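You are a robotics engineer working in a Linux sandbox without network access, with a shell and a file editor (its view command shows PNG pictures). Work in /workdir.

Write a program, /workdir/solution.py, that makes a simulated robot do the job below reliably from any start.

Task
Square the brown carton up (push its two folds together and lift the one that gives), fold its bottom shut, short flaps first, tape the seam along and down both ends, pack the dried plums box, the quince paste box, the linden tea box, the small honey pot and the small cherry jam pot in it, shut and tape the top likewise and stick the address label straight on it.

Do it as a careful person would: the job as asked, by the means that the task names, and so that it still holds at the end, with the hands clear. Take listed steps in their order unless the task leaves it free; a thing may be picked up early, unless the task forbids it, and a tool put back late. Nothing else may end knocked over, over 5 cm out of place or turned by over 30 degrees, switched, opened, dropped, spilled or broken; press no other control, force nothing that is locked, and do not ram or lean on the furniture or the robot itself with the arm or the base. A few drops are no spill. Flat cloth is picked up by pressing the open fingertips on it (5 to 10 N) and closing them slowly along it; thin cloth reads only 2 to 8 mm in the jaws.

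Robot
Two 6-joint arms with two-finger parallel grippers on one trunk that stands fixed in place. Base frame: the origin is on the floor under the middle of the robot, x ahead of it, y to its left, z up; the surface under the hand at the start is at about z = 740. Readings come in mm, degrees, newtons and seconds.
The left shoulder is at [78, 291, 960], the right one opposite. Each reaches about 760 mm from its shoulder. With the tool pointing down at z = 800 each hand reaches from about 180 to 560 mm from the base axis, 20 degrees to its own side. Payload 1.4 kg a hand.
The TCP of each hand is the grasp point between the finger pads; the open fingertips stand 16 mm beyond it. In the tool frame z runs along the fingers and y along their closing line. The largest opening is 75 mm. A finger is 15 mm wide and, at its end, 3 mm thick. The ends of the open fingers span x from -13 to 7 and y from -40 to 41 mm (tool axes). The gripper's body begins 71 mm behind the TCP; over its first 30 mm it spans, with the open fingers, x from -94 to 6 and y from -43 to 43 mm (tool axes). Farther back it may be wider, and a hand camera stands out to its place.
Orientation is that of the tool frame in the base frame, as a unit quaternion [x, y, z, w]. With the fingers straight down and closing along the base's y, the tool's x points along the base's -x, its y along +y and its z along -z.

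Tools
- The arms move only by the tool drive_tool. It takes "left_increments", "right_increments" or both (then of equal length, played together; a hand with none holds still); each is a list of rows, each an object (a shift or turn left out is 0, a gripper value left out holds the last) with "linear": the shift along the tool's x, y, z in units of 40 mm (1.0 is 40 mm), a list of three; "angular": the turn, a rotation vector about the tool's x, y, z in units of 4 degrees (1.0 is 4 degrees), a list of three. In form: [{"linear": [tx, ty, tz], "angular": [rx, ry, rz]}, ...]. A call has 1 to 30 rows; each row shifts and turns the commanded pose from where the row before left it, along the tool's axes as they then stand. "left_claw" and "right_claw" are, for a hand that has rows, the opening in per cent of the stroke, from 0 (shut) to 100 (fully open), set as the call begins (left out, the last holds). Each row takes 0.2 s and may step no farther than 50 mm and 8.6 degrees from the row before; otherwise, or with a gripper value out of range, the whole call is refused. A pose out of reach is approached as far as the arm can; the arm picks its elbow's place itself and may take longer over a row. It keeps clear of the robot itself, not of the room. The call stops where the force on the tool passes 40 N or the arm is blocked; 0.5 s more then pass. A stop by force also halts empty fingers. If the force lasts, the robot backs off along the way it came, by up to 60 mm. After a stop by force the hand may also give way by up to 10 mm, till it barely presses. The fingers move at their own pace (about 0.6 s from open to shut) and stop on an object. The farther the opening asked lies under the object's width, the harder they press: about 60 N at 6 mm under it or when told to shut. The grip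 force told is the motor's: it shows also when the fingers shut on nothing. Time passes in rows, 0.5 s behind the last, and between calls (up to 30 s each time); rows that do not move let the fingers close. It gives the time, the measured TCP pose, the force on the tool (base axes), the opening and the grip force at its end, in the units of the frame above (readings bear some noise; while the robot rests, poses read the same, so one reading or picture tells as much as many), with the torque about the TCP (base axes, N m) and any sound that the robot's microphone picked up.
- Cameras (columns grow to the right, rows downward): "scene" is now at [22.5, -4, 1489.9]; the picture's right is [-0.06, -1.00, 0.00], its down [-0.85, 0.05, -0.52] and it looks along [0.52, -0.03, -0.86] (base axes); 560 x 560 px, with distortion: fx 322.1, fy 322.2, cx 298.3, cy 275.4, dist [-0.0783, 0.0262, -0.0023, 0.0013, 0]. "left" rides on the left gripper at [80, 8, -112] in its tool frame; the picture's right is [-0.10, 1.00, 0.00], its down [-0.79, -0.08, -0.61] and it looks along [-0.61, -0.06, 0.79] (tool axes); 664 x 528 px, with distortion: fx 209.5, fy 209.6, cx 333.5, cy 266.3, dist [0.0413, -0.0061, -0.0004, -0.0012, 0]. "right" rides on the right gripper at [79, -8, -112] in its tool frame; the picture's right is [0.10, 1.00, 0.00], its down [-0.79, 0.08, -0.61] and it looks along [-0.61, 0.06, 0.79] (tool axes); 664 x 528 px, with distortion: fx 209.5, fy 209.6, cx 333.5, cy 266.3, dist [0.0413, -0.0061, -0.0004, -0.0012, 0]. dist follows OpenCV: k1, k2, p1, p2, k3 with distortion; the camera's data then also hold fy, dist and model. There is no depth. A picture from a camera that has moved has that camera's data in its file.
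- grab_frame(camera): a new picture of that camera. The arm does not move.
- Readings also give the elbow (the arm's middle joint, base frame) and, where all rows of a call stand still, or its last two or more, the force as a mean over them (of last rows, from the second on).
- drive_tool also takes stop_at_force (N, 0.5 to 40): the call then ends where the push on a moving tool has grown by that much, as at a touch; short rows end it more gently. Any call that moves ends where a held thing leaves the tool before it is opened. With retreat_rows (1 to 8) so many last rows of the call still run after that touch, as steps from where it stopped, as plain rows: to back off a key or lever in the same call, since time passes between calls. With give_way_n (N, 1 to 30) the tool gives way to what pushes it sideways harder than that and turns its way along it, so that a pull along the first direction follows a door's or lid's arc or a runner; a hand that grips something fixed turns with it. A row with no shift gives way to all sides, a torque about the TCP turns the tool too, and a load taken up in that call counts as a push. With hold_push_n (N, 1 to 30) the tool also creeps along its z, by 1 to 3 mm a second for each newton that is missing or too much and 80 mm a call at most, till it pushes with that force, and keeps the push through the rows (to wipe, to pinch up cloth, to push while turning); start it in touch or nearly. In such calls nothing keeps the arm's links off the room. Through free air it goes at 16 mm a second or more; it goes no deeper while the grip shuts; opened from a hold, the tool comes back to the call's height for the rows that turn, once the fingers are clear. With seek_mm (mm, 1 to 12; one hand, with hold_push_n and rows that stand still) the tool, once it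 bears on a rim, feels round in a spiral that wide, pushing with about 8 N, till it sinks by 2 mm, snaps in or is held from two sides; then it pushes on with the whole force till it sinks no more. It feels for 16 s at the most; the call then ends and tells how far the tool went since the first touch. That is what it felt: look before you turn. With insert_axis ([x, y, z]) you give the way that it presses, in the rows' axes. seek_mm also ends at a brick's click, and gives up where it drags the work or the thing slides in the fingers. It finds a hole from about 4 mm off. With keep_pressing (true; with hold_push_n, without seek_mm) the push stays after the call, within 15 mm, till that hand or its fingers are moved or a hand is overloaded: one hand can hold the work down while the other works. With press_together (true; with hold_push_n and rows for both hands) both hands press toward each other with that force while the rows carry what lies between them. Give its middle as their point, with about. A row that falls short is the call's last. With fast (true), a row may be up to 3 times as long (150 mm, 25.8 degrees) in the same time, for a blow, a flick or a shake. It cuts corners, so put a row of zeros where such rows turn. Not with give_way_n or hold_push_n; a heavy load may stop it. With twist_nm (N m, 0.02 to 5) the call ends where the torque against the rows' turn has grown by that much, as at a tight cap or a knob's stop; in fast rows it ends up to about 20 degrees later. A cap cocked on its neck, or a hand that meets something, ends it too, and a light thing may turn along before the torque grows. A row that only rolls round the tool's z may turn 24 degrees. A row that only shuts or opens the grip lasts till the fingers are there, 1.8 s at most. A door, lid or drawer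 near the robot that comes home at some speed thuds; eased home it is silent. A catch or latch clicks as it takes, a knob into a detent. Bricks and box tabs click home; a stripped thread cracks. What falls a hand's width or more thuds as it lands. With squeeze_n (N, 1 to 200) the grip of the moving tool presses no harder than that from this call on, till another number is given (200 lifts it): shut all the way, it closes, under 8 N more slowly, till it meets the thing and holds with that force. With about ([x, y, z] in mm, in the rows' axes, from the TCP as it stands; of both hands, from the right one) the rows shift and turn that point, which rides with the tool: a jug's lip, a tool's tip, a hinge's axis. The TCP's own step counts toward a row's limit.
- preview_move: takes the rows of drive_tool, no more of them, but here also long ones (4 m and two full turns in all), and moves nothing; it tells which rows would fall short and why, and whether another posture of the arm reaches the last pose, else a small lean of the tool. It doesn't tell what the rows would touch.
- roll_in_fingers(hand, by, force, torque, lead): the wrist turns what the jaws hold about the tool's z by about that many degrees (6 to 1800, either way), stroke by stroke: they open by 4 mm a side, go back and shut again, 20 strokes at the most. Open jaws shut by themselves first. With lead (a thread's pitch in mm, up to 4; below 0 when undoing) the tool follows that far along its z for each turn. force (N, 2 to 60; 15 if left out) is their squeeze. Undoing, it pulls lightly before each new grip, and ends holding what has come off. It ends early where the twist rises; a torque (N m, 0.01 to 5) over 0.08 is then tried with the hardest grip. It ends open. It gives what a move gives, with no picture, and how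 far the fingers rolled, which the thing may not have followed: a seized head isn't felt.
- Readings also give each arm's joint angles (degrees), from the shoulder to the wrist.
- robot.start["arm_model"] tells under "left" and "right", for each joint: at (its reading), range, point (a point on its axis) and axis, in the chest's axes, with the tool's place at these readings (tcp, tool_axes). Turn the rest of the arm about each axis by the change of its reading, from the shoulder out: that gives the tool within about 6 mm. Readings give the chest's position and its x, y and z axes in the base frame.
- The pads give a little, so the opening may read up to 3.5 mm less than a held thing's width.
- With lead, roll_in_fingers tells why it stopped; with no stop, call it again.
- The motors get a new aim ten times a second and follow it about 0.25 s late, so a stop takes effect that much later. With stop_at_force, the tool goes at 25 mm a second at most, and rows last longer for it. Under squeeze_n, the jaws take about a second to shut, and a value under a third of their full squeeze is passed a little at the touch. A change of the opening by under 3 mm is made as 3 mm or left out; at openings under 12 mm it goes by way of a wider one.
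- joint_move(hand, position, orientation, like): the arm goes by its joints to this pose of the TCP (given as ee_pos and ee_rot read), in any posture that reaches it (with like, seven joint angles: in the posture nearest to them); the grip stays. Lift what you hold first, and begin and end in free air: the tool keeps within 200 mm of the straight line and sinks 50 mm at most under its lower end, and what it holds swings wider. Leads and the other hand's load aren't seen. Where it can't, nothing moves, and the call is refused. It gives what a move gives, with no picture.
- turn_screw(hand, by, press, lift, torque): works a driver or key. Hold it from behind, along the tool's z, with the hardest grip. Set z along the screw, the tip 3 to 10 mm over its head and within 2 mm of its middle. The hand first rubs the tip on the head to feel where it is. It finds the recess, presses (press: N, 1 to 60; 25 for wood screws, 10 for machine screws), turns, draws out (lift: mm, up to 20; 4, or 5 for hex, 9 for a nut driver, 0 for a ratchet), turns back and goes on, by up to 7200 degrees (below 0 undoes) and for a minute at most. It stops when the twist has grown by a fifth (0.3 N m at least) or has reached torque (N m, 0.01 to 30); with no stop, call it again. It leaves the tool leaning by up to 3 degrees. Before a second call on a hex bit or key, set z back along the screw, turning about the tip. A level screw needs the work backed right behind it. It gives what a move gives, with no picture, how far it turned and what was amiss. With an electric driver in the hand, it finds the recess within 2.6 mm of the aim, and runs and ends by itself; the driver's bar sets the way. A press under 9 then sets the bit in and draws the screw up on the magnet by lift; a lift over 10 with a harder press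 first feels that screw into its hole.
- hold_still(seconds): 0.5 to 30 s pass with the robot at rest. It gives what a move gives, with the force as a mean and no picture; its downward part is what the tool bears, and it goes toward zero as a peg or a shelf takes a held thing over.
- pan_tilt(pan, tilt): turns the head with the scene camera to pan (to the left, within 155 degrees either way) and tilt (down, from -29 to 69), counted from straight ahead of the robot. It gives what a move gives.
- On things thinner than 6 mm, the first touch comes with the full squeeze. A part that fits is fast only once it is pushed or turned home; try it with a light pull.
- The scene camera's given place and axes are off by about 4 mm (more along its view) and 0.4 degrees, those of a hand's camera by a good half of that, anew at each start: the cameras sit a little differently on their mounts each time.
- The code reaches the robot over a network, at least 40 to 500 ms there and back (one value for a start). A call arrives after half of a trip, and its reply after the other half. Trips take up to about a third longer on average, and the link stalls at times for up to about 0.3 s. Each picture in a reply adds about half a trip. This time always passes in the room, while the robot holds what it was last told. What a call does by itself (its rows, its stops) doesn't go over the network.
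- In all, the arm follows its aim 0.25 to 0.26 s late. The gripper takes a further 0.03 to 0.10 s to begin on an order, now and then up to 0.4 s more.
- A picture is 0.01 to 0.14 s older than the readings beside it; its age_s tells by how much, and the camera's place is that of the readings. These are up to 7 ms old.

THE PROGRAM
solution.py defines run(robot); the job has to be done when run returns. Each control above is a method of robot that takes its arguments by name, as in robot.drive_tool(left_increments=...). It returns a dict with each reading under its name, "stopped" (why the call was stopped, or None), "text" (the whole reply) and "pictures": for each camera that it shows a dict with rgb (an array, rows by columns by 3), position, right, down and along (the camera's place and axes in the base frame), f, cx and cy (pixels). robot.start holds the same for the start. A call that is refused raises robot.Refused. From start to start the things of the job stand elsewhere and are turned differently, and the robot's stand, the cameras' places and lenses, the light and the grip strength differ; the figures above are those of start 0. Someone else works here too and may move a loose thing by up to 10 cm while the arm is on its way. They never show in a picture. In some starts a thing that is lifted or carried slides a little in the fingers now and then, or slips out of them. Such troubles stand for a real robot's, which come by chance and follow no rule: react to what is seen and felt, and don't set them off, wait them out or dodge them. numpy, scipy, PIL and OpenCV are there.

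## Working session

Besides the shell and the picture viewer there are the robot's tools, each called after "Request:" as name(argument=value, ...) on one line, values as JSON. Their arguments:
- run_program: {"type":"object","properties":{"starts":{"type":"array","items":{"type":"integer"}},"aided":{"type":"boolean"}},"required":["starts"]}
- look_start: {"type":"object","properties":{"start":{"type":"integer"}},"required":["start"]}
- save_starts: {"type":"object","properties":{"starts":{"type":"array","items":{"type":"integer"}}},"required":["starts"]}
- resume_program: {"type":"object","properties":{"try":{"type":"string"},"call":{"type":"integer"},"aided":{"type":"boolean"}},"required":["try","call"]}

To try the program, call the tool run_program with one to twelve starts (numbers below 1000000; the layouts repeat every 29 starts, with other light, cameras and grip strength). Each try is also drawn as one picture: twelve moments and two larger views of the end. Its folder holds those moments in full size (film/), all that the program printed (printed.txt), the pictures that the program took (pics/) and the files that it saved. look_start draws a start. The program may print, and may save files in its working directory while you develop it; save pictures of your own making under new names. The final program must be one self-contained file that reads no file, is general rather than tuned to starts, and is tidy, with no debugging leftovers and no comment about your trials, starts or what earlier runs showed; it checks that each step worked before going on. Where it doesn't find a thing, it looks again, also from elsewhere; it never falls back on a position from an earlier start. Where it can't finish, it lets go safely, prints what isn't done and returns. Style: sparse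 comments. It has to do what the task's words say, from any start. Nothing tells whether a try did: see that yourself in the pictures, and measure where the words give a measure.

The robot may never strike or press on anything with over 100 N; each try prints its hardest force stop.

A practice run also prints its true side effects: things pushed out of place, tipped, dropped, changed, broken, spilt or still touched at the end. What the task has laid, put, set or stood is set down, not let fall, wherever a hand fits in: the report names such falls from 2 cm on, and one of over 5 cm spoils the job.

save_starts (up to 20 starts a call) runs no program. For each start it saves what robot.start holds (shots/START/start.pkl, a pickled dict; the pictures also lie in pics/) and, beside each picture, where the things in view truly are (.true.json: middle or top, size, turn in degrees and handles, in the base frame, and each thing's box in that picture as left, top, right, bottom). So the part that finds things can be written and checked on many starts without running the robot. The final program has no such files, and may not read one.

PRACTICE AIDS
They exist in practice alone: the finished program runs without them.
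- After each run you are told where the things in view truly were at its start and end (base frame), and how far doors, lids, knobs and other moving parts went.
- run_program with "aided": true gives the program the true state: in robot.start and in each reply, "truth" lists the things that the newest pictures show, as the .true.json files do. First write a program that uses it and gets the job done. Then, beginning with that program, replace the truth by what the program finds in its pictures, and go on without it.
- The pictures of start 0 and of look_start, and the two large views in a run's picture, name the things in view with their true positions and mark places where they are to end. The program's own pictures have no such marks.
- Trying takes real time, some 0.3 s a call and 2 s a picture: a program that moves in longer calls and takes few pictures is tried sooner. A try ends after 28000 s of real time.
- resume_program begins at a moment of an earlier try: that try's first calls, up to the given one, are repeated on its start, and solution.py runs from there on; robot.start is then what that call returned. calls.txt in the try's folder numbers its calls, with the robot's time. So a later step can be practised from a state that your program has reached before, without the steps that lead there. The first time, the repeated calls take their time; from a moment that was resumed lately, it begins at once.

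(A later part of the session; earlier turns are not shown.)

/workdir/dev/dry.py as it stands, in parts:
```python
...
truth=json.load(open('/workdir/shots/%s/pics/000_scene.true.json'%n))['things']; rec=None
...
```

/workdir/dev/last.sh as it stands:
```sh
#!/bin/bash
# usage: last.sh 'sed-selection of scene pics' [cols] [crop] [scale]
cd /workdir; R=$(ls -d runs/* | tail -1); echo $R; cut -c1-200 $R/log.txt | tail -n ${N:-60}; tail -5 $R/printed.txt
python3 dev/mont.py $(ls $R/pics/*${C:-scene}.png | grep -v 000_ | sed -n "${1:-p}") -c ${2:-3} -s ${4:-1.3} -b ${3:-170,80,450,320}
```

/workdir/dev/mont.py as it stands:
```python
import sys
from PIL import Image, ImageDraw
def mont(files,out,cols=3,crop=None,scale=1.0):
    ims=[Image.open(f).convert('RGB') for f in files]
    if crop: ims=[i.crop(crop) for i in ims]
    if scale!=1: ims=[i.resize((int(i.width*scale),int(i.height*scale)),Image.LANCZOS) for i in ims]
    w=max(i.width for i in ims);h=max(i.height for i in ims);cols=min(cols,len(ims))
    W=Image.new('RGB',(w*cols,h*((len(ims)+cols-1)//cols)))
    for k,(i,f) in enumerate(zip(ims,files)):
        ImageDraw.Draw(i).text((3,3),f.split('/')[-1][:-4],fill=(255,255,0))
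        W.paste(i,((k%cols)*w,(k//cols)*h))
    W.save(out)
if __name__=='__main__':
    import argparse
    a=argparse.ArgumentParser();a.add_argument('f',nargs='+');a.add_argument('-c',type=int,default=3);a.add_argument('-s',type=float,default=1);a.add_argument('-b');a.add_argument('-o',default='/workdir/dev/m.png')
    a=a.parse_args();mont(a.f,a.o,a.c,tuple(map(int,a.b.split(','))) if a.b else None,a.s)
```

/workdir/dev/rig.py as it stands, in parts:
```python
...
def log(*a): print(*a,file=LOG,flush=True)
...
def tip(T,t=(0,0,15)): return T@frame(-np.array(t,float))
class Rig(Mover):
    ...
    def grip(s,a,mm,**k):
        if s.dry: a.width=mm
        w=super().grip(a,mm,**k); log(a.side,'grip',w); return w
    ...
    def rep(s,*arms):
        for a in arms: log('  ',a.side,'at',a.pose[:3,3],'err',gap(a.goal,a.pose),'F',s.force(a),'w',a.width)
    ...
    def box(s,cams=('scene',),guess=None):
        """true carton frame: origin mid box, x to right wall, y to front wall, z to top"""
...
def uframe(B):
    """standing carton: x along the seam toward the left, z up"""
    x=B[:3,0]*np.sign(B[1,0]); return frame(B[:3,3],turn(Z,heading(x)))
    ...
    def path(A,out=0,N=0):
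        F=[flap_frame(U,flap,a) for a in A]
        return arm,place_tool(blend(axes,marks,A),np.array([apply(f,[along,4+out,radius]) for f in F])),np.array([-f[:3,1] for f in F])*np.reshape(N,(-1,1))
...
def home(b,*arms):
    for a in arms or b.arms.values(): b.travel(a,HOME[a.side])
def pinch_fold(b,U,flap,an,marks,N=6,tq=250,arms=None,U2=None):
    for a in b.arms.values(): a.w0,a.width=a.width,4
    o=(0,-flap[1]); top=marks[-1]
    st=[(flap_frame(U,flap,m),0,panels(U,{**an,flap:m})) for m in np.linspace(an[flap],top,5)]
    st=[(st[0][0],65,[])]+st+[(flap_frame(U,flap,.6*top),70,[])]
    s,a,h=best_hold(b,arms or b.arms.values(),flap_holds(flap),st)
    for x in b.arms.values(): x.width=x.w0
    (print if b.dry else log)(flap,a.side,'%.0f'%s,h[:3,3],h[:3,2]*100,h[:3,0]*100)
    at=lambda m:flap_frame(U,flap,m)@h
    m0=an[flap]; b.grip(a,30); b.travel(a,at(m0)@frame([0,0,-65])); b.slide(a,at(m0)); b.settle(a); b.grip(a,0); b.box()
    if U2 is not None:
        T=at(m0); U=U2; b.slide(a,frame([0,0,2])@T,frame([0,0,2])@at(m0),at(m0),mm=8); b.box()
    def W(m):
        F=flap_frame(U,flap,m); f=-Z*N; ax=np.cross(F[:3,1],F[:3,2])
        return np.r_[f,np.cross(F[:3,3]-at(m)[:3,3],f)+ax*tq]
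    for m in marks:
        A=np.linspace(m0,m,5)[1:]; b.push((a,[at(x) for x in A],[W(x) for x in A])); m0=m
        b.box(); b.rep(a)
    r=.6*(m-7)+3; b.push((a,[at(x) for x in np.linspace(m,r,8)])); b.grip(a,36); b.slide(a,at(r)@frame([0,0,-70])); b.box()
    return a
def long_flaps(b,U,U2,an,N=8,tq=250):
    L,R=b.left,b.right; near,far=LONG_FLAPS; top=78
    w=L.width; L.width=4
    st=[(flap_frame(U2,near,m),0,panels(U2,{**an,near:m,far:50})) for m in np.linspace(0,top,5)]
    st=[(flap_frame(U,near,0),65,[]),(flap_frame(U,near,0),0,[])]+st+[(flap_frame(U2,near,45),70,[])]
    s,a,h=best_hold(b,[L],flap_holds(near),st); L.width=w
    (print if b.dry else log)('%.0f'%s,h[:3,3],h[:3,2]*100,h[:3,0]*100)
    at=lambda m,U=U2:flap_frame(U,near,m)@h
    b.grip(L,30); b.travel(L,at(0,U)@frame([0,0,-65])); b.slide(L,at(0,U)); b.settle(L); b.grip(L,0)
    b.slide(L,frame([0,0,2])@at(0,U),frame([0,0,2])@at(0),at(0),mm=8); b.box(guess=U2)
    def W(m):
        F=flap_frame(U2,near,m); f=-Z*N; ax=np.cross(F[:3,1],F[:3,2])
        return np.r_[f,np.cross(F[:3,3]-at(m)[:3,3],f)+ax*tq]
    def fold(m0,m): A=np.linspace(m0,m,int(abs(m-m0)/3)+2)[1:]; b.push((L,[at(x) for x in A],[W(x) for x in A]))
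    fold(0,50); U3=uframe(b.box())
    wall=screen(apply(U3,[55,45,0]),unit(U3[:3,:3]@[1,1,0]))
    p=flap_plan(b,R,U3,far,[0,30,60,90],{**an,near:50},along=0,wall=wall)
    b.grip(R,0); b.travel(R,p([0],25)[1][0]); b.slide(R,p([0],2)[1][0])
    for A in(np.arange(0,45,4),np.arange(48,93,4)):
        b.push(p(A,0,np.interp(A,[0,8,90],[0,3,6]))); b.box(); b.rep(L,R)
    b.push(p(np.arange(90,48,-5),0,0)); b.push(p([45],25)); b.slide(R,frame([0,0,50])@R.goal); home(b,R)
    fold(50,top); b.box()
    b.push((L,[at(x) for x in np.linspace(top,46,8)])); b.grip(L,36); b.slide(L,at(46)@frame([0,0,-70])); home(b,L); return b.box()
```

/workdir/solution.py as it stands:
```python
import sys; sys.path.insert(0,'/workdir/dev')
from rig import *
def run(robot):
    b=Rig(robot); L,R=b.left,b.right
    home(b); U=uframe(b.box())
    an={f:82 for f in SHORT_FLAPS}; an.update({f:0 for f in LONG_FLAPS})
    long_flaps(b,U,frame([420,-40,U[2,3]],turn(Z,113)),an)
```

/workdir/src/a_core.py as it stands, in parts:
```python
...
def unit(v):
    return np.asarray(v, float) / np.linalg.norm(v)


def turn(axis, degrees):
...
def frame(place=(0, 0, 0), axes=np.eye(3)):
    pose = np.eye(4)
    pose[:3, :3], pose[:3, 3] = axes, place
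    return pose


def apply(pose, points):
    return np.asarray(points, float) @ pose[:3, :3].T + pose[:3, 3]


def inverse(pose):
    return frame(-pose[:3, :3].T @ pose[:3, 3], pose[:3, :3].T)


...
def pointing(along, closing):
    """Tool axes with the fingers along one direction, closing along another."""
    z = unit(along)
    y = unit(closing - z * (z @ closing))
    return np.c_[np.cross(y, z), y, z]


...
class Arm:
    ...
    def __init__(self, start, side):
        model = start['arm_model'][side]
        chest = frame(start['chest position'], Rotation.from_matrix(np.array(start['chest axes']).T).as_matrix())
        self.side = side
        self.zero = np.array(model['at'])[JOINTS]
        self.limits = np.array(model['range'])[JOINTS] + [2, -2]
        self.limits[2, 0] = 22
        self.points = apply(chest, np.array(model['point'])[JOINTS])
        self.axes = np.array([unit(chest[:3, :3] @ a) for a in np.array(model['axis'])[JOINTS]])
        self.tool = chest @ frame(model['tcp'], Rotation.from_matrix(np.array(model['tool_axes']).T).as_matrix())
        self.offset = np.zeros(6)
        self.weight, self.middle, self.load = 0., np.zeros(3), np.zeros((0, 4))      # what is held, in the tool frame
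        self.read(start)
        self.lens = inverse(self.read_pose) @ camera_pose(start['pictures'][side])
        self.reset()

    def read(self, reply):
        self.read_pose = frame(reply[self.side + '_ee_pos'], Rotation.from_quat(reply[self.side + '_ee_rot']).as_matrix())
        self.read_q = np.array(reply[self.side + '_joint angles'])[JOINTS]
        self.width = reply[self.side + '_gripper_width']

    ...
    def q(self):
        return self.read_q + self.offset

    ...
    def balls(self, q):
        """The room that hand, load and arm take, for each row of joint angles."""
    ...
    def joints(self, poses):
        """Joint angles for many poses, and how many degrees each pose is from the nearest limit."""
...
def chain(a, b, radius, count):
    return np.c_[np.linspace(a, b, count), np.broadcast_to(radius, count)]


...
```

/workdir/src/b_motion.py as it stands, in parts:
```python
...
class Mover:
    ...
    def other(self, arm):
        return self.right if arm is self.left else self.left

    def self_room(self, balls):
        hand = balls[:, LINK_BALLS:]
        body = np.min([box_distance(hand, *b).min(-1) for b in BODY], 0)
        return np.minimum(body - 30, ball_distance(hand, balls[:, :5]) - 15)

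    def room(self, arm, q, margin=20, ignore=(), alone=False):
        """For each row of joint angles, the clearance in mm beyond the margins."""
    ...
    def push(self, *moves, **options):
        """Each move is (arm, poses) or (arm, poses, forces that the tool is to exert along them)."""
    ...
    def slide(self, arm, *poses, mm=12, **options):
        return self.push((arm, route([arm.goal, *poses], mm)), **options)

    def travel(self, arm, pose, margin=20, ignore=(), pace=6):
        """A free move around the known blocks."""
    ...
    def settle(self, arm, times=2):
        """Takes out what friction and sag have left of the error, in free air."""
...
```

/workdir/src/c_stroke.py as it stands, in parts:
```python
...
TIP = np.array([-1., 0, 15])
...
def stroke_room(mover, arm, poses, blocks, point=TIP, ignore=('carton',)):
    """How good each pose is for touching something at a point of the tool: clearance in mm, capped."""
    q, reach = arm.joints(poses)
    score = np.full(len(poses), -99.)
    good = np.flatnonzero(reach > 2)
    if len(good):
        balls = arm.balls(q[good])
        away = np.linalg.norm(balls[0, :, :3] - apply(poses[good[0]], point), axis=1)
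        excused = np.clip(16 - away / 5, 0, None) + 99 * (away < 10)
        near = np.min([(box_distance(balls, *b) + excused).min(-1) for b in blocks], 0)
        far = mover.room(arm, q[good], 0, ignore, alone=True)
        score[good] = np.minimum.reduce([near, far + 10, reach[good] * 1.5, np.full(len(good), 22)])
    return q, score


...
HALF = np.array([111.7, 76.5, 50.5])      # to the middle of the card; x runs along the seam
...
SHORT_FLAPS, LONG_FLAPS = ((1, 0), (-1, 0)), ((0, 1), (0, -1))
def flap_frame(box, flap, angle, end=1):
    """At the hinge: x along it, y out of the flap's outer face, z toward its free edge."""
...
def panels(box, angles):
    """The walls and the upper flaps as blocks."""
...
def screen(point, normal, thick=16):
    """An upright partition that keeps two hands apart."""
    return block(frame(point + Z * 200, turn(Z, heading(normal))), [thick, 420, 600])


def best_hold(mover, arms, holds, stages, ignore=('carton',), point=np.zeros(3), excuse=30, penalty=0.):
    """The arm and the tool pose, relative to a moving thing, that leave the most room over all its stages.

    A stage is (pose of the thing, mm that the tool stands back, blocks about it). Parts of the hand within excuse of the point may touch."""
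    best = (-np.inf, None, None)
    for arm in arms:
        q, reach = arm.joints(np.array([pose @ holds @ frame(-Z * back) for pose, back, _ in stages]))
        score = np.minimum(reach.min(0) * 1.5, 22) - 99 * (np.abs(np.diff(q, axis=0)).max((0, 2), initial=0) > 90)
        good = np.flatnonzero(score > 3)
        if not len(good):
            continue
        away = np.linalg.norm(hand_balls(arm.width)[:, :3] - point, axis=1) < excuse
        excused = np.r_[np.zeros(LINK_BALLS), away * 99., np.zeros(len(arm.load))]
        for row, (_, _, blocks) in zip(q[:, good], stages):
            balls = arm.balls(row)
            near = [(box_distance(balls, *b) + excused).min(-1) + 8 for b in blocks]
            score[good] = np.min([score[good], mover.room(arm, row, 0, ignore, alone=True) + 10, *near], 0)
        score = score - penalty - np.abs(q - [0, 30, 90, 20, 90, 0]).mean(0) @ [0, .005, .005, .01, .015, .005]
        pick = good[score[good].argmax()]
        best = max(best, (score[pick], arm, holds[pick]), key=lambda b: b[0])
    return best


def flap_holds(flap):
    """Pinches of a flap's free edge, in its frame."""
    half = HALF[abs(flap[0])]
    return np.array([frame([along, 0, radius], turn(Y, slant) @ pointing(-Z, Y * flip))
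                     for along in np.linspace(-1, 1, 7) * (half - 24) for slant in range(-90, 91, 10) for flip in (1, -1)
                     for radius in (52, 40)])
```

```bash
cd /workdir; sed -i 's/\[420,-40,/[385,-70,/' solution.py; python3 dev/dry.py 36 138; sed -i 's/along=0,wall=wall)$/along=25,wall=wall)/' dev/rig.py;  python3 dev/dry.py 36 138
```

```text
3 [87.7  0.  52. ] [-98.5   0.  -17.4] [ 17.4   0.  -98.5]
right (0, -1) [-12.   -9.9  -9.4  -9. ] (lean 60 to 90, x to 139) (lean 60 to 90, x to 118) (lean 72 to 90, x to 175) (lean 72 to 90, x to -175)
dry ok
3 [87.7  0.  52. ] [-98.5   0.  -17.4] [ 17.4   0.  -98.5]
right (0, -1) [-5.2 -3.9 -1.4 -0.9] (lean 72 to 90, x to 170) (lean 72 to 90, x to -175) (lean 72 to 90, x to -163) (lean 72 to 103, x to -162)
dry ok
```

```bash
cd /workdir; python3 - <<'EOF'
s=open('src/c_stroke.py').read()
s=s.replace("far = mover.room(arm, q[good], 0, ignore, alone=True)","far = mover.room(arm, q[good], 0, ignore, alone=not mover.other(arm).busy)")
s=s.replace("mover.room(arm, row, 0, ignore, alone=True)","mover.room(arm, row, 0, ignore, alone=not mover.other(arm).busy)")
open('src/c_stroke.py','w').write(s)
s=open('src/a_core.py').read()
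s=s.replace("        self.offset = np.zeros(6)\n","        self.offset, self.busy = np.zeros(6), False\n")
open('src/a_core.py','w').write(s)
s=open('dev/rig.py').read()
s=s.replace("    wall=screen(apply(U3,[55,45,0]),unit(U3[:3,:3]@[1,1,0]))\n","    L.busy=True; b.grip(R,0)\n").replace("along=25,wall=wall)","along=15)").replace("    fold(50,top); b.box()","    L.busy=False; fold(50,top); b.box()")
open('dev/rig.py','w').write(s)
EOF
python3 dev/dry.py 36 138;  sed -i 's/\[385,-70,/[400,-50,/' solution.py; python3 dev/dry.py 36 138
```

```text
3 [87.7  0.  52. ] [-98.5   0.  -17.4] [ 17.4   0.  -98.5]
right (0, -1) [22.  11.9 18.2 19.6] (lean 24 to 10, x to 118) (lean 12 to 18, x to 120) (lean 12 to 18, x to 134) (lean 12 to 18, x to 149)
TROUBLE the right hand cannot reach along its path [('solution.py', 7), ('rig.py', 163), ('b_motion.py', 92), ('b_motion.py', 85)]
row 4 of 5 q [27.3 36.7 42.  89.5 91.9 79.6] at [ 440.8  -61.3 1040.6]
5 [87.7  0.  52. ] [-98.5   0.  -17.4] [ 17.4   0.  -98.5]
right (0, -1) [22.  11.9 18.1 19.6] (lean 24 to 10, x to 118) (lean 12 to 18, x to 120) (lean 12 to 18, x to 134) (lean 12 to 18, x to 149)
TROUBLE the right hand cannot reach along its path [('solution.py', 7), ('rig.py', 163), ('b_motion.py', 92), ('b_motion.py', 85)]
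row 4 of 5 q [ 28.7  52.   13.8 102.4  92.2  81. ] at [ 455.8  -41.3 1040.6]
```

```bash
cd /workdir; sed -i 's/b.slide(R,frame(\[0,0,50\])@R.goal); home(b,R)/b.box(); home(b,R)/' dev/rig.py; python3 dev/dry.py 36 138
```

```text
5 [87.7  0.  52. ] [-98.5   0.  -17.4] [ 17.4   0.  -98.5]
right (0, -1) [22.  11.9 18.1 19.6] (lean 24 to 10, x to 118) (lean 12 to 18, x to 120) (lean 12 to 18, x to 134) (lean 12 to 18, x to 149)
dry ok
```

Request:
resume_program(try="036_start12", call=138, aided=true)

```text
start 12: the program crashed; ended at 340 s after 35 calls; force stops 0; side effects: sk parcel front bottom is still touched; sk parcel back bottom is still touched; picture: runs/041_start12/film.png
truly, at the start (base frame, mm): brown carton middle [440.0, 25.0, 742.0], turned -90.0 degrees; dried plums box middle [327.0, 244.0, 758.0], turned 77.0 degrees; brown carton inside top [395.0, 25.0, 818.0], turned -90.0 degrees; quince paste box middle [357.0, 420.0, 754.0], turned -6.0 degrees; linden tea box middle [530.0, 435.0, 760.0], turned -176.0 degrees; small honey pot middle [483.0, -488.0, 761.0], turned 83.0 degrees; small cherry jam pot middle [563.0, -473.0, 761.0], turned 130.0 degrees; address label middle [550.0, 240.0, 815.0], turned -90.0 degrees; red tape gun middle [456.0, -341.0, 769.0], turned 2.0 degrees; brown carton left bottom flap middle [355.0, 60.0, 748.0], turned to 0.0 degrees (shut 90.0, open 0.0); brown carton front bottom flap middle [351.0, 25.0, 742.0], turned to 0.0 degrees (shut 90.0, open 0.0); brown carton left wall middle [440.0, 60.0, 748.0], turned to 2.0 degrees (shut 90.0, open 0.0); brown carton right bottom flap middle [355.0, -160.0, 744.0], turned to -0.0 degrees (shut 90.0, open 0.0); brown carton left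 top flap middle [525.0, 60.0, 748.0], turned to 0.0 degrees (shut 90.0, open 0.0); brown carton back bottom flap middle [351.0, -125.0, 751.0], turned to 0.0 degrees (shut 90.0, open 0.0); label feeder middle [576.0, 240.0, 777.0], turned -90.0 degrees
truly, at the end (base frame, mm): brown carton middle [320.0, -84.0, 865.0], turned -71.0 degrees; dried plums box middle [327.0, 244.0, 758.0], turned 77.0 degrees; brown carton inside top [389.0, -61.0, 916.0], turned -71.0 degrees; quince paste box middle [357.0, 420.0, 754.0], turned -6.0 degrees; linden tea box middle [530.0, 435.0, 760.0], turned -176.0 degrees; small honey pot middle [483.0, -488.0, 761.0], turned 83.0 degrees; small cherry jam pot middle [563.0, -473.0, 761.0], turned 130.0 degrees; address label middle [550.0, 240.0, 815.0], turned -90.0 degrees; brown carton back bottom flap middle [446.0, -41.0, 962.0], turned to 20.0 degrees (shut 90.0, open 0.0); brown carton left bottom flap middle [365.0, 9.0, 919.0], turned to 87.5 degrees (shut 90.0, open 0.0); brown carton front bottom flap middle [345.0, -76.0, 939.0], turned to 56.4 degrees (shut 90.0, open 0.0); brown carton left wall middle [356.0, 46.0, 871.0], turned to 89.9 degrees (shut 90.0, open 0.0); brown carton back wall middle [465.0, -35.0, 877.0], turned to 90.1 degrees (shut 90.0, open 0.0); brown carton right bottom flap middle [412.0, -130.0, 919.0], turned to 87.5 degrees (shut 90.0, open 0.0); brown carton right wall middle [428.0, -165.0, 871.0], turned to 89.9 degrees (shut 90.0, open 0.0); brown carton left top flap middle [362.0, 49.0, 786.0], turned to -0.5 degrees (shut 90.0, open 0.0)
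truly, parts that move: brown carton left bottom flap turns from 90 (shut) to 0 (open) degrees: 0 at the start, 0 to 87.5 on the way, 87.5 at the end; brown carton front bottom flap turns from 90 (shut) to 0 (open) degrees: 0 at the start, 0 to 56.4 on the way, 56.4 at the end; brown carton left wall turns from 90 (shut) to 0 (open) degrees: 2 at the start, 2 to 89.9 on the way, 89.9 at the end; brown carton right bottom flap turns from 90 (shut) to 0 (open) degrees: -0 at the start, -0 to 87.5 on the way, 87.5 at the end; brown carton left top flap turns from 90 (shut) to 0 (open) degrees: 0 at the start, -0.5 to 1.3 on the way, -0.5 at the end; brown carton back bottom flap turns from 90 (shut) to 0 (open) degrees: 0 at the start, 0 to 32.7 on the way, 20 at the end; brown carton right wall turns from 90 (shut) to 0 (open) degrees: 89.3 at the start, 87.4 to 89.9 on the way, 89.9 at the end; brown carton back wall turns from 90 (shut) to 0 (open) degrees: 90.7 at the start, 90.1 to 92.6 on the way, 90.1 at the end
Traceback (most recent call last):
  File "solution.py", line 7, in run
    long_flaps(b,U,frame([400,-50,U[2,3]],turn(Z,113)),an)
    ~~~~~~~~~~^^^^^^^^^^^^^^^^^^^^^^^^^^^^^^^^^^^^^^^^^^^^
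  File "/workdir/dev/rig.py", line 163, in long_flaps
    b.push(p(np.arange(90,48,-5),0,0)); b.push(p([45],25)); b.box(); home(b,R)
                                        ~~~~~~^^^^^^^^^^^^
  File "/workdir/src/b_motion.py", line 85, in push
    raise Trouble('the %s hand cannot reach along its path' % arm.side)
a_core.Trouble: the right hand cannot reach along its path
```

```bash
cd /workdir; dev/last.sh '3,8p' 3 150,60,450,330 1.3
```

```text
runs/041_start12
resumed /workdir/runs/038_start12/state.pkl
#0 t=292 BOX a=89.3 [350.7 -90.7 866.2] x [ 25. -97.   0.] z [  -0.   -0. -100.] res 0.7 lb=81 rb=83
5 [87.7  0.  52. ] [-98.5   0.  -17.4] [ 17.4   0.  -98.5]
left grip 29.9
left grip 2.6
#1 t=310 BOX a=87.4 [401.3 -53.3 867.6] x [ 39. -92.   1.] z [   1.   -1. -100.] res 0.7 lb=81 rb=83
#2 t=316 BOX a=89.9 [421.  -49.8 867.7] x [ 43. -91.   1.] z [   1.   -1. -100.] res 0.7 fb=48 ft=3 lb=87 rb=87
right grip 0.0
right (0, -1) [21.7 10.4 18.2 19.4] (lean 24 to 10, x to 118) (lean 12 to 18, x to 120) (lean 12 to 18, x to 134) (lean 12 to 18, x to 149)
right grip 0.0
#3 t=331 BOX a=89.9 [398.1 -57.  865.9] x [ 35. -94.   0.] z [   1.    0. -100.] res 0.6 bb=19 fb=52 ft=11 lb=87 rb=87
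   left at [333.1  12.7 946.1] err [ 1.1 -3.6 -4.  -0.1  1.8 -1.2] F [  0.5   0.9 -10.9] w 2.6
   right at [463.3 -45.2 975.9] err [ 2.2  0.9  0.7  2.4 -0.6  0.1] F [-4.3 -1.4 -4.1] w 0.0
#4 t=336 BOX a=89.9 [397.1 -57.5 865.8] x [ 35. -94.  -0.] z [   0.    0. -100.] res 0.5 bb=33 fb=52 ft=11 lb=87 rb=87
   left at [332.5  12.8 945.6] err [ 0.4 -3.6 -4.5 -0.1  2.  -1.3] F [  0.6   0.8 -10.9] w 2.6
   right at [467.1 -43.  941.2] err [24.1 11.7  6.3  4.8 -5.4 -0.9] F [-3.7 -1.2 -7.7] w 0.0
    b.push(p(np.arange(90,48,-5),0,0)); b.push(p([45],25)); b.box(); home(b,R)
                                        ~~~~~~^^^^^^^^^^^^
  File "/workdir/src/b_motion.py", line 85, in push
    raise Trouble('the %s hand cannot reach along its path' % arm.side)
a_core.Trouble: the right hand cannot reach along its path
```

View /workdir/dev/m.png

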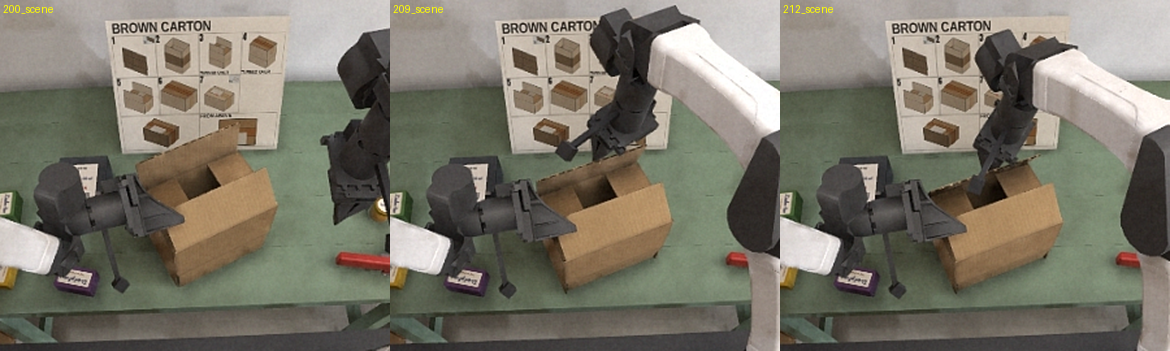

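```bash
cd /workdir
cat > /tmp/t1.py <<'EOF'
import sys,os; sys.path[:0]=['/workdir/dev']; os.chdir('/tmp')
from rig import *
class Rb: start=pickle.load(open('/workdir/shots/12/start.pkl','rb'))
b=Rig(Rb); b.left.width=b.right.width=4
def holds(flap):
    return np.array([frame([al,0,r],turn(Y,sl*np.sign(al))@pointing(-Z,Y*f)) for al in(-97,97) for sl in range(40,111,10) for f in(1,-1) for r in(58,46)])
for z in (866,794):
 for (x,y) in [(380,-120),(380,-60),(430,-120),(430,-60),(430,0),(480,-60),(480,0)]:
  o=[]
  for hd in (80,90,100,110,120,130):
    U=frame([x,y,z],turn(Z,hd)); t=''
    for flap in LONG_FLAPS:
      an={f:88 for f in SHORT_FLAPS}; an.update({f:42 for f in LONG_FLAPS}); top=75
      st=[(flap_frame(U,flap,m),0,panels(U,{**an,flap:m})) for m in np.linspace(0,top,4)]
      st=[(st[0][0],45,[])]+st+[(st[2][0],45,[])]
      s,a,h=best_hold(b,[b.left],holds(flap),st)
      t+='%4.0f'%s if a else '   -'
    o.append(t)
  print(z,x,'%4d'%y,*o,sep='|')
EOF
time python3 /tmp/t1.py
```

```text
866|380|-120|   1  16|  14  11|  16   8|  13   8|   8   8|   6   8
866|380| -60|   -  17|   4  12|  13   4|  10   2|   8   2|   6   5
866|430|-120|   -  16|  15  16|  16  13|  16   8|  14   8|   9   8
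866|430| -60|   -   3|   2  15|  11   8|  16   8|   9   6|   8   8
866|430|   0|   -   -|   -  17|   4  12|  14   2|   8   2|   8   2
866|480| -60|   -   -|   1  14|  16  16|  16  10|  16   8|  12   8
866|480|   0|   -   -|   -  12|   4  13|  13   8|  16   7|   8   6
794|380|-120|   1  14|  10  -2|   8  -2|   8  -4|  -1 -14|  -2 -25
794|380| -60|   -  16|   -   -|   6   -|   7  -7|  -1 -14|  -2 -25
794|430|-120|   -  17|   8   5|  16   2|   8  -1|   7   2|   2   2
794|430| -60|   -  17|   -  10|  11  -2|   8  -2|   6  -1|   1  -1
794|430|   0|   -   5|   -  14|   -   -|   7   -|   6  -2|   1  -2
794|480| -60|   -   -|   0  16|  10   2|  13  -1|   8  -1|   6   2
794|480|   0|   -   -|   -  17|   -   8|  13  -2|   8  -2|   4  -1
real	0m4.089s
user	0m3.923s
sys	0m0.132s
```

```bash
cd /workdir; python3 - <<'EOF'
s=open('src/c_stroke.py').read()
i=s.index('def flap_holds')
s=s[:i]+'''def flap_holds(flap):
    """Pinches of a long flap's ends, in its frame."""
    return np.array([frame([along, 0, radius], turn(Y, slant * np.sign(along)) @ pointing(-Z, Y * flip))
                     for along in (-97, 97) for slant in range(40, 111, 10) for flip in (1, -1) for radius in (58, 46)])
'''
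open('src/c_stroke.py','w').write(s)
s=open('dev/rig.py').read()
s=s[:s.index('def pinch_fold')]+'''def pinch_fold(b,flap,U,U2,U3,an,N=8,tq=250,top=76):
    L=b.left; w=L.width; L.width=4; rest=.6*(top-7)+3
    st=[(flap_frame(U2,flap,m),0,panels(U2,{**an,flap:m})) for m in np.linspace(0,top,4)]
    st=[(flap_frame(U,flap,0),50,[]),(flap_frame(U,flap,0),0,[])]+st+[(flap_frame(U3,flap,rest),k,[]) for k in(0,50)]
    s,a,h=best_hold(b,[L],flap_holds(flap),st); L.width=w
    (print if b.dry else log)('%.0f'%s,h[:3,3],h[:3,2]*100,h[:3,0]*100)
    at=lambda m,U=U2:flap_frame(U,flap,m)@h
    b.grip(L,36); b.travel(L,at(0,U)@frame([0,0,-50]),margin=10); b.slide(L,at(0,U)); b.settle(L); b.grip(L,0)
    b.slide(L,frame([0,0,2])@at(0,U),frame([0,0,2])@at(0),at(0),mm=8); b.box(guess=U2)
    def W(m):
        F=flap_frame(U2,flap,m); f=-Z*N; ax=np.cross(F[:3,1],F[:3,2])
        return np.r_[f,np.cross(F[:3,3]-at(m)[:3,3],f)+ax*tq]
    def fold(m0,m): A=np.linspace(m0,m,int(abs(m-m0)/3)+2)[1:]; b.push((L,[at(x) for x in A],[W(x) for x in A]))
    fold(0,40); b.box(); fold(40,top); b.box()
    b.push((L,[at(x) for x in np.linspace(top,rest,8)])); b.slide(L,at(rest,U3),mm=8); b.grip(L,36); b.slide(L,at(rest,U3)@frame([0,0,-50])); an[flap]=rest-3
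    return uframe(b.box(guess=U3))
'''
open('dev/rig.py','w').write(s)
EOF
cat > solution.py <<'EOF'
import sys; sys.path.insert(0,'/workdir/dev')
from rig import *
def run(robot):
    b=Rig(robot); L,R=b.left,b.right
    home(b); U=uframe(b.box())
    an={f:86 for f in SHORT_FLAPS}; an.update({f:0 for f in LONG_FLAPS})
    at=lambda x,y,h:frame([x,y,U[2,3]],turn(Z,h))
    U=pinch_fold(b,(0,-1),U,at(430,-100,92),at(430,-100,100),an)
    U=pinch_fold(b,(0,1),U,at(430,-100,103),at(430,-60,120),an)
    home(b,L); b.box()
EOF
python3 dev/dry.py 36 138
```

```text
16 [-97.   0.  58.] [ 98.5   0.  -17.4] [-17.4   0.  -98.5]
16 [97.  0. 58.] [-98.5   0.  -17.4] [ 17.4   0.  -98.5]
dry ok
```

Request:
resume_program(try="036_start12", call=138, aided=true)

```text
start 12: the program ran to its end; ended at 375 s after 62 calls; force stops 0; side effects: none; picture: runs/042_start12/film.png
truly, at the start (base frame, mm): brown carton middle [440.0, 25.0, 742.0], turned -90.0 degrees; dried plums box middle [327.0, 244.0, 758.0], turned 77.0 degrees; brown carton inside top [395.0, 25.0, 818.0], turned -90.0 degrees; quince paste box middle [357.0, 420.0, 754.0], turned -6.0 degrees; linden tea box middle [530.0, 435.0, 760.0], turned -176.0 degrees; small honey pot middle [483.0, -488.0, 761.0], turned 83.0 degrees; small cherry jam pot middle [563.0, -473.0, 761.0], turned 130.0 degrees; address label middle [550.0, 240.0, 815.0], turned -90.0 degrees; red tape gun middle [456.0, -341.0, 769.0], turned 2.0 degrees; brown carton left bottom flap middle [355.0, 60.0, 748.0], turned to 0.0 degrees (shut 90.0, open 0.0); brown carton front bottom flap middle [351.0, 25.0, 742.0], turned to 0.0 degrees (shut 90.0, open 0.0); brown carton left wall middle [440.0,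 60.0, 748.0], turned to 2.0 degrees (shut 90.0, open 0.0); brown carton right bottom flap middle [355.0, -160.0, 744.0], turned to -0.0 degrees (shut 90.0, open 0.0); brown carton left top flap middle [525.0, 60.0, 748.0], turned to 0.0 degrees (shut 90.0, open 0.0); brown carton back bottom flap middle [351.0, -125.0, 751.0], turned to 0.0 degrees (shut 90.0, open 0.0); label feeder middle [576.0, 240.0, 777.0], turned -90.0 degrees
truly, at the end (base frame, mm): brown carton middle [373.0, -101.0, 866.0], turned -60.0 degrees; dried plums box middle [327.0, 244.0, 758.0], turned 77.0 degrees; brown carton inside top [440.0, -62.0, 911.0], turned -60.0 degrees; quince paste box middle [357.0, 420.0, 754.0], turned -6.0 degrees; linden tea box middle [530.0, 435.0, 760.0], turned -176.0 degrees; small honey pot middle [483.0, -488.0, 761.0], turned 83.0 degrees; small cherry jam pot middle [563.0, -473.0, 761.0], turned 130.0 degrees; address label middle [550.0, 240.0, 815.0], turned -90.0 degrees; brown carton front bottom flap middle [395.0, -89.0, 946.0], turned to 40.6 degrees (shut 90.0, open 0.0); brown carton right bottom flap middle [477.0, -126.0, 916.0], turned to 85.9 degrees (shut 90.0, open 0.0); brown carton right wall middle [497.0, -159.0, 866.0], turned to 89.5 degrees (shut 90.0, open 0.0); brown carton left wall middle [383.0, 34.0, 866.0], turned to 89.5 degrees (shut 90.0, open 0.0); brown carton left bottom flap middle [402.0, 1.0, 916.0], turned to 86.5 degrees (shut 90.0, open 0.0); brown carton back bottom flap middle [487.0, -35.0, 948.0], turned to 35.6 degrees (shut 90.0, open 0.0); brown carton front top flap middle [374.0, -101.0, 778.0], turned to 1.2 degrees (shut 90.0, open 0.0); brown carton right top flap middle [497.0, -159.0, 782.0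], turned to -0.0 degrees (shut 90.0, open 0.0)
truly, parts that move: brown carton left bottom flap turns from 90 (shut) to 0 (open) degrees: 0 at the start, 0 to 88.9 on the way, 86.5 at the end; brown carton front bottom flap turns from 90 (shut) to 0 (open) degrees: 0 at the start, -0.3 to 77.4 on the way, 40.6 at the end; brown carton left wall turns from 90 (shut) to 0 (open) degrees: 2 at the start, 2 to 89.8 on the way, 89.5 at the end; brown carton right bottom flap turns from 90 (shut) to 0 (open) degrees: -0 at the start, -0 to 89.1 on the way, 85.9 at the end; brown carton left top flap turns from 90 (shut) to 0 (open) degrees: 0 at the start, 0 to 1.3 on the way, 1.3 at the end; brown carton back bottom flap turns from 90 (shut) to 0 (open) degrees: 0 at the start, 0 to 78 on the way, 35.6 at the end; brown carton right wall turns from 90 (shut) to 0 (open) degrees: 89.3 at the start, 87.6 to 89.8 on the way, 89.5 at the end; brown carton back wall turns from 90 (shut) to 0 (open) degrees: 90.7 at the start, 90.2 to 92.4 on the way, 90.5 at the end
```

```bash
cd /workdir; dev/last.sh '3,5p;7,10p' 3 170,60,450,320 1.3;  tail -2 $(ls -d runs/* | tail -1)/calls.txt
```

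```text
runs/042_start12
resumed /workdir/runs/038_start12/state.pkl
#0 t=292 BOX a=89.3 [350.7 -90.7 866.2] x [ 25. -97.   0.] z [  -0.   -0. -100.] res 0.7 lb=81 rb=83
16 [-97.   0.  58.] [ 98.5   0.  -17.4] [-17.4   0.  -98.5]
left grip 36.0
left grip 2.6
#1 t=311 BOX a=88.7 [ 433.4 -100.7  867.2] x [   4. -100.    1.] z [   0.   -1. -100.] res 0.6 lb=81 rb=83
#2 t=316 BOX a=89.3 [431.2 -98.  866.3] x [   6. -100.   -0.] z [   0.    0. -100.] res 0.8 bb=36 bt=3 lb=84 rb=86
#3 t=321 BOX a=89.2 [442.3 -96.8 867.3] x [   5. -100.   -0.] z [  -3.   -0. -100.] res 0.7 bb=78 bt=9 lb=89 rb=89
left grip 35.4
#4 t=331 BOX a=87.6 [439.5 -96.1 866.2] x [ 18. -98.  -0.] z [   0.    0. -100.] res 0.6 bb=41 lb=84 rb=88
16 [97.  0. 58.] [-98.5   0.  -17.4] [ 17.4   0.  -98.5]
left grip 35.4
left grip 2.6
#5 t=346 BOX a=87.6 [ 439.2 -100.2  867. ] x [ 23. -97.   1.] z [   0.   -1. -100.] res 0.6 bb=41 lb=83 rb=88
#6 t=351 BOX a=89.8 [ 437.  -102.2  866.5] x [ 23. -97.   0.] z [   0.   -0. -100.] res 0.6 bb=36 fb=40 ft=2 lb=86 rb=86
#7 t=356 BOX a=89.7 [ 437.5 -102.   866.3] x [ 23. -97.   0.] z [  -0.   -0. -100.] res 0.7 bb=36 fb=77 lb=89 rb=89
left grip 35.4
#8 t=367 BOX a=89.5 [439.3 -61.8 866.3] x [ 51. -86.  -0.] z [  -0.    0. -100.] res 0.6 bb=36 fb=41 lb=86 rb=86
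#9 t=374 BOX a=89.5 [439.4 -62.  866.3] x [ 51. -86.  -0.] z [  -0.   -0. -100.] res 0.7 bb=36 fb=41 lb=86 rb=86
199 374.5 s drive_tool
200 374.8 s grab_frame
```

```bash
cd /workdir
cat >> dev/rig.py <<'EOF'
ROLLER=np.array([206,-33,0.])
GRIP=frame([12,0,-3],turn(Y,-35)@DOWN)
BACK=frame([25,0,-3],turn(Y,-20)@DOWN@turn(Z,180))
GUN=np.vstack([chain([-72,0,0],[40,0,0],17,5),*[[[100+28*np.cos(t),26+28*np.sin(t),0,30]] for t in np.arange(0,6.2,.9)],*[chain([150,-15,z],[200,-25,z],19,3) for z in(-12,12)]])
def pickgun(b,G,hold,a=None):
    a=a or b.right; T=G@hold; b.grip(a,60); b.travel(a,T@frame([0,0,-60])); b.slide(a,T,mm=8); b.settle(a); b.grip(a,0)
    b.blocks.pop('red tape gun',None); b.mem['held']=1; b.mem['hold']=hold
    a.weight=4.2; a.middle=apply(inverse(hold),[100,10,0]); a.load=np.c_[apply(inverse(hold),GUN[:,:3]),GUN[:,3]]
    b.slide(a,frame([0,0,20])@T,mm=4); b.slide(a,frame([0,0,120])@T)
def gunat(U,s,h,th):
    """roller axis at s along the seam, h over the carton's middle; travels toward +x"""
    return U@frame([s,0,h],np.c_[-Z,-X,Y]@turn(Z,-th))@frame(-ROLLER)
def roof(U,along,h,lean=30,flip=1):
    return U@tip(frame([along,0,HALF[2]+2+h],turn(Y,lean)@pointing(-Z,Y*flip)),TIP)
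EOF
cat > /tmp/t1.py <<'EOF'
import sys,os; sys.path[:0]=['/workdir/dev']; os.chdir('/tmp')
from rig import *
class Rb: start=pickle.load(open('/workdir/shots/12/start.pkl','rb'))
b=Rig(Rb); L,R=b.left,b.right; R.width=22
print(np.linalg.det(gunat(np.eye(4),0,0,0)[:3,:3]))
for z in (866,794):
  U=frame([439,-62,z],turn(Z,120))
  for lean in (0,15,30,45):
    print(z,lean,[(int(L.joints([roof(U,70,h,lean,f) for h in(70,0)])[1].min())) for f in(1,-1)])
  for s,h,th in[(-140,0,10),(-126,64,10),(0,64,0),(0,64,-30),(100,64,-55),(126,0,-55),(126,0,-20)]:
    q,r=R.joints(gunat(U,s,h,th)@BACK); print(s,h,th,q.round(),int(r),int(b.self_room(R.balls(q))[0]))
EOF
python3 /tmp/t1.py
```

```text
1.0
866 0 [-38, -21]
866 15 [-36, 1]
866 30 [-36, 30]
866 45 [-37, 55]
-140 0 10 [ -3.   8. 109.  -2.  55.  -4.] 51 223
-126 64 10 [-2.  5. 97. 11. 57. -3.] 52 235
0 64 0 [ 27.  -7. 108.   9.  87.  -1.] 66 217
0 64 -30 [ 52.  -2. 108.   4. 121. -21.] 55 176
100 64 -55 [ 77.  26.  90.  -1. 151. -35.] 25 102
126 0 -55 [ 79.  34.  92. -10. 153. -33.] 23 57
126 0 -20 [ 64.   8. 107.  -1. 128.  -6.] 47 111
794 0 [-38, -15]
794 15 [-36, 21]
794 30 [-36, 46]
794 45 [-37, 54]
-140 0 10 [ -3.  14. 119. -19.  55.  -4.] 51 209
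-126 64 10 [ -2.   7. 112.  -5.  57.  -3.] 52 218
0 64 0 [ 27.  -5. 123.  -8.  87.  -1.] 51 176
0 64 -30 [ 52.   1. 121. -12. 121. -21.] 53 142
100 64 -55 [ 77.  31.  99. -16. 151. -35.] 25 60
126 0 -55 [ 79.  42.  97. -23. 153. -33.] 23 20
126 0 -20 [ 64.  14. 118. -18. 128.  -6.] 47 69
```

```bash
cd /workdir; cat > solution.py <<'EOF'
import sys; sys.path.insert(0,'/workdir/dev')
from rig import *
def run(robot):
    b=Rig(robot); L,R=b.left,b.right
    U=uframe(b.box()); G=b.mem.get('G'); log(G)
    b.grip(L,75); r=lambda h:roof(U,60,h,28,-1)
    b.travel(L,r(80),margin=8); b.settle(L)
    H=np.arange(75,-1,-5); b.push((L,[r(h) for h in H],np.outer(np.interp(H,[0,45,55],[16,6,0]),-Z))); U=uframe(b.box()); b.rep(L)
    L.busy=True
    pickgun(b,G,BACK)
    g=lambda s,h,th:gunat(U,s,h,th)@BACK
    b.travel(R,g(-150,5,10),margin=10); b.settle(R); b.rep(R); b.box(('scene','right'))
EOF
python3 dev/dry.py 42 199
```

```text
Traceback (most recent call last):
  File "/workdir/dev/dry.py", line 25, in <module>
    try: solution.run(Mock()); print('dry ok')
         ~~~~~~~~~~~~^^^^^^^^
  File "/workdir/solution.py", line 10, in run
    pickgun(b,G,BACK)
    ~~~~~~~^^^^^^^^^^
  File "/workdir/dev/rig.py", line 144, in pickgun
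    a=a or b.right; T=G@hold; b.grip(a,60); b.travel(a,T@frame([0,0,-60])); b.slide(a,T,mm=8); b.settle(a); b.grip(a,0)
                      ~^~~~~
ValueError: matmul: Input operand 0 does not have enough dimensions (has 0, gufunc core with signature (n?,k),(k,m?)->(n?,m?) requires 1)
```

Request:
resume_program(try="042_start12", call=199, aided=true)

```text
start 12: the program crashed; ended at 390 s after 11 calls; force stops 0; side effects: sk parcel back bottom is still touched; sk parcel front bottom is still touched; picture: runs/043_start12/film.png
truly, at the start (base frame, mm): brown carton middle [440.0, 25.0, 742.0], turned -90.0 degrees; dried plums box middle [327.0, 244.0, 758.0], turned 77.0 degrees; brown carton inside top [395.0, 25.0, 818.0], turned -90.0 degrees; quince paste box middle [357.0, 420.0, 754.0], turned -6.0 degrees; linden tea box middle [530.0, 435.0, 760.0], turned -176.0 degrees; small honey pot middle [483.0, -488.0, 761.0], turned 83.0 degrees; small cherry jam pot middle [563.0, -473.0, 761.0], turned 130.0 degrees; address label middle [550.0, 240.0, 815.0], turned -90.0 degrees; red tape gun middle [456.0, -341.0, 769.0], turned 2.0 degrees; brown carton left bottom flap middle [355.0, 60.0, 748.0], turned to 0.0 degrees (shut 90.0, open 0.0); brown carton front bottom flap middle [351.0, 25.0, 742.0], turned to 0.0 degrees (shut 90.0, open 0.0); brown carton left wall middle [440.0, 60.0, 748.0], turned to 2.0 degrees (shut 90.0, open 0.0); brown carton right bottom flap middle [355.0, -160.0, 744.0], turned to -0.0 degrees (shut 90.0, open 0.0); brown carton left top flap middle [525.0, 60.0, 748.0], turned to 0.0 degrees (shut 90.0, open 0.0); brown carton back bottom flap middle [351.0, -125.0, 751.0], turned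 to 0.0 degrees (shut 90.0, open 0.0); label feeder middle [576.0, 240.0, 777.0], turned -90.0 degrees
truly, at the end (base frame, mm): brown carton middle [374.0, -102.0, 866.0], turned -60.0 degrees; dried plums box middle [327.0, 244.0, 758.0], turned 77.0 degrees; brown carton inside top [440.0, -63.0, 911.0], turned -60.0 degrees; quince paste box middle [357.0, 420.0, 754.0], turned -6.0 degrees; linden tea box middle [530.0, 435.0, 760.0], turned -176.0 degrees; small honey pot middle [483.0, -488.0, 761.0], turned 83.0 degrees; small cherry jam pot middle [563.0, -473.0, 761.0], turned 130.0 degrees; address label middle [550.0, 240.0, 815.0], turned -90.0 degrees; brown carton left bottom flap middle [403.0, 1.0, 913.0], turned to 90.0 degrees (shut 90.0, open 0.0); brown carton left wall middle [384.0, 34.0, 866.0], turned to 89.9 degrees (shut 90.0, open 0.0); brown carton front bottom flap middle [407.0, -82.0, 917.0], turned to 90.3 degrees (shut 90.0, open 0.0); brown carton back bottom flap middle [473.0, -43.0, 917.0], turned to 90.3 degrees (shut 90.0, open 0.0); brown carton back wall middle [506.0, -24.0, 866.0], turned to 90.1 degrees (shut 90.0, open 0.0); brown carton right bottom flap middle [477.0, -126.0, 913.0], turned to 90.0 degrees (shut 90.0, open 0.0); brown carton left top flap middle [384.0, 33.0, 782.0], turned to 1.3 degrees (shut 90.0, open 0.0); brown carton front top flap middle [374.0, -101.0, 778.0], turned to 0.9 degrees (shut 90.0, open 0.0)
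truly, parts that move: brown carton left bottom flap turns from 90 (shut) to 0 (open) degrees: 0 at the start, 0 to 90 on the way, 90 at the end; brown carton front bottom flap turns from 90 (shut) to 0 (open) degrees: 0 at the start, -0.3 to 90.3 on the way, 90.3 at the end; brown carton left wall turns from 90 (shut) to 0 (open) degrees: 2 at the start, 2 to 89.9 on the way, 89.9 at the end; brown carton right bottom flap turns from 90 (shut) to 0 (open) degrees: -0 at the start, -0 to 90 on the way, 90 at the end; brown carton left top flap turns from 90 (shut) to 0 (open) degrees: 0 at the start, 0 to 1.3 on the way, 1.3 at the end; brown carton back bottom flap turns from 90 (shut) to 0 (open) degrees: 0 at the start, 0 to 90.3 on the way, 90.3 at the end; brown carton right wall turns from 90 (shut) to 0 (open) degrees: 89.3 at the start, 87.6 to 89.9 on the way, 89.9 at the end; brown carton back wall turns from 90 (shut) to 0 (open) degrees: 90.7 at the start, 90.1 to 92.4 on the way, 90.1 at the end
Traceback (most recent call last):
  File "solution.py", line 10, in run
    pickgun(b,G,BACK)
    ~~~~~~~^^^^^^^^^^
  File "/workdir/dev/rig.py", line 144, in pickgun
    a=a or b.right; T=G@hold; b.grip(a,60); b.travel(a,T@frame([0,0,-60])); b.slide(a,T,mm=8); b.settle(a); b.grip(a,0)
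                      ~^~~~~
ValueError: matmul: Input operand 0 does not have enough dimensions (has 0, gufunc core with signature (n?,k),(k,m?)->(n?,m?) requires 1)
```

```bash
cd /workdir; dev/last.sh '2,3p' 3 170,60,500,320 1.7;  R=$(ls -d runs/* | tail -1); tail -3 $R/calls.txt; python3 dev/mont.py dev/m.png $R/pics/*[1-9]_right.png -c 1 -o dev/m.png
```

```text
runs/043_start12
resumed /workdir/runs/042_start12/state.pkl
#0 t=374 BOX a=89.5 [439.4 -62.  866.3] x [ 51. -86.  -0.] z [  -0.   -0. -100.] res 0.7 bb=36 fb=41 lb=86 rb=86
None
left grip 74.5
#1 t=389 BOX a=89.9 [440.1 -62.7 866.2] x [ 51. -86.  -0.] z [  -0.    0. -100.] res 0.7 bb=90 fb=90 lb=90 rb=90
   left at [404.6  -0.3 928.9] err [-0.4  3.2 -2.7  1.2  1.   0.2] F [  0.9  -1.4 -18.1] w 73.7
    ~~~~~~~^^^^^^^^^^
  File "/workdir/dev/rig.py", line 144, in pickgun
    a=a or b.right; T=G@hold; b.grip(a,60); b.travel(a,T@frame([0,0,-60])); b.slide(a,T,mm=8); b.settle(a); b.grip(a,0)
                      ~^~~~~
ValueError: matmul: Input operand 0 does not have enough dimensions (has 0, gufunc core with signature (n?,k),(k,m?)->(n?,m?) requires 1)
208 384.5 s preview_move
209 389.0 s drive_tool
210 389.3 s grab_frameTraceback (most recent call last):
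  File "/workdir/dev/mont.py", line 16, in <module>
    a=a.parse_args();mont(a.f,a.o,a.c,tuple(map(int,a.b.split(','))) if a.b else None,a.s)
                     ~~~~^^^^^^^^^^^^^^^^^^^^^^^^^^^^^^^^^^^^^^^^^^^^^^^^^^^^^^^^^^^^^^^^^
  File "/workdir/dev/mont.py", line 4, in mont
    ims=[Image.open(f).convert('RGB') for f in files]
         ~~~~~~~~~~^^^
    fp = builtins.open(filename, "rb")
FileNotFoundError: [Errno 2] No such file or directory: 'runs/043_start12/pics/*[1-9]_right.png'
```

View /workdir/dev/m.png

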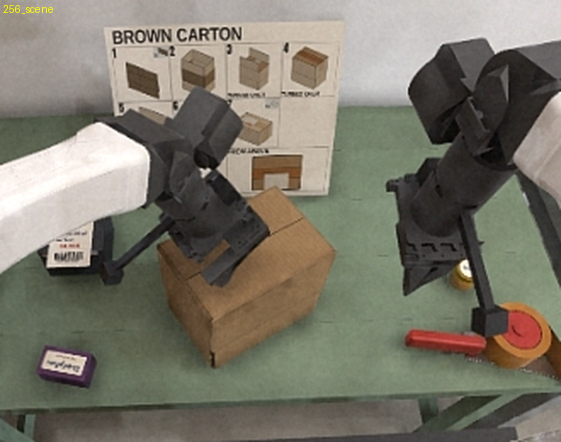

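```bash
cd /workdir; cat > solution.py <<'EOF'
import sys; sys.path.insert(0,'/workdir/dev')
from rig import *
def run(robot):
    b=Rig(robot); L,R=b.left,b.right
    U=uframe(b.box()); G=frame([335,-430,769],turn(Z,-100))
    t=b.truth.get('red tape gun') if not b.dry else None
    if t: G=frame(t['centre'],turn(Z,t['yaw']))@frame([-66.7,-17.7,0]); log(G)
    L.busy=True
    pickgun(b,G,BACK)
    g=lambda s,h,th:gunat(U,s,h,th)@BACK
    b.travel(R,g(-150,5,10),margin=10); b.settle(R); b.rep(R); b.box(('scene','right'))
EOF
python3 dev/dry.py 43 209
```

```text
WARN line 9 right red tape gun -33
WARN line 9 right red tape gun -33
WARN line 9 right red tape gun -33
dry ok
```

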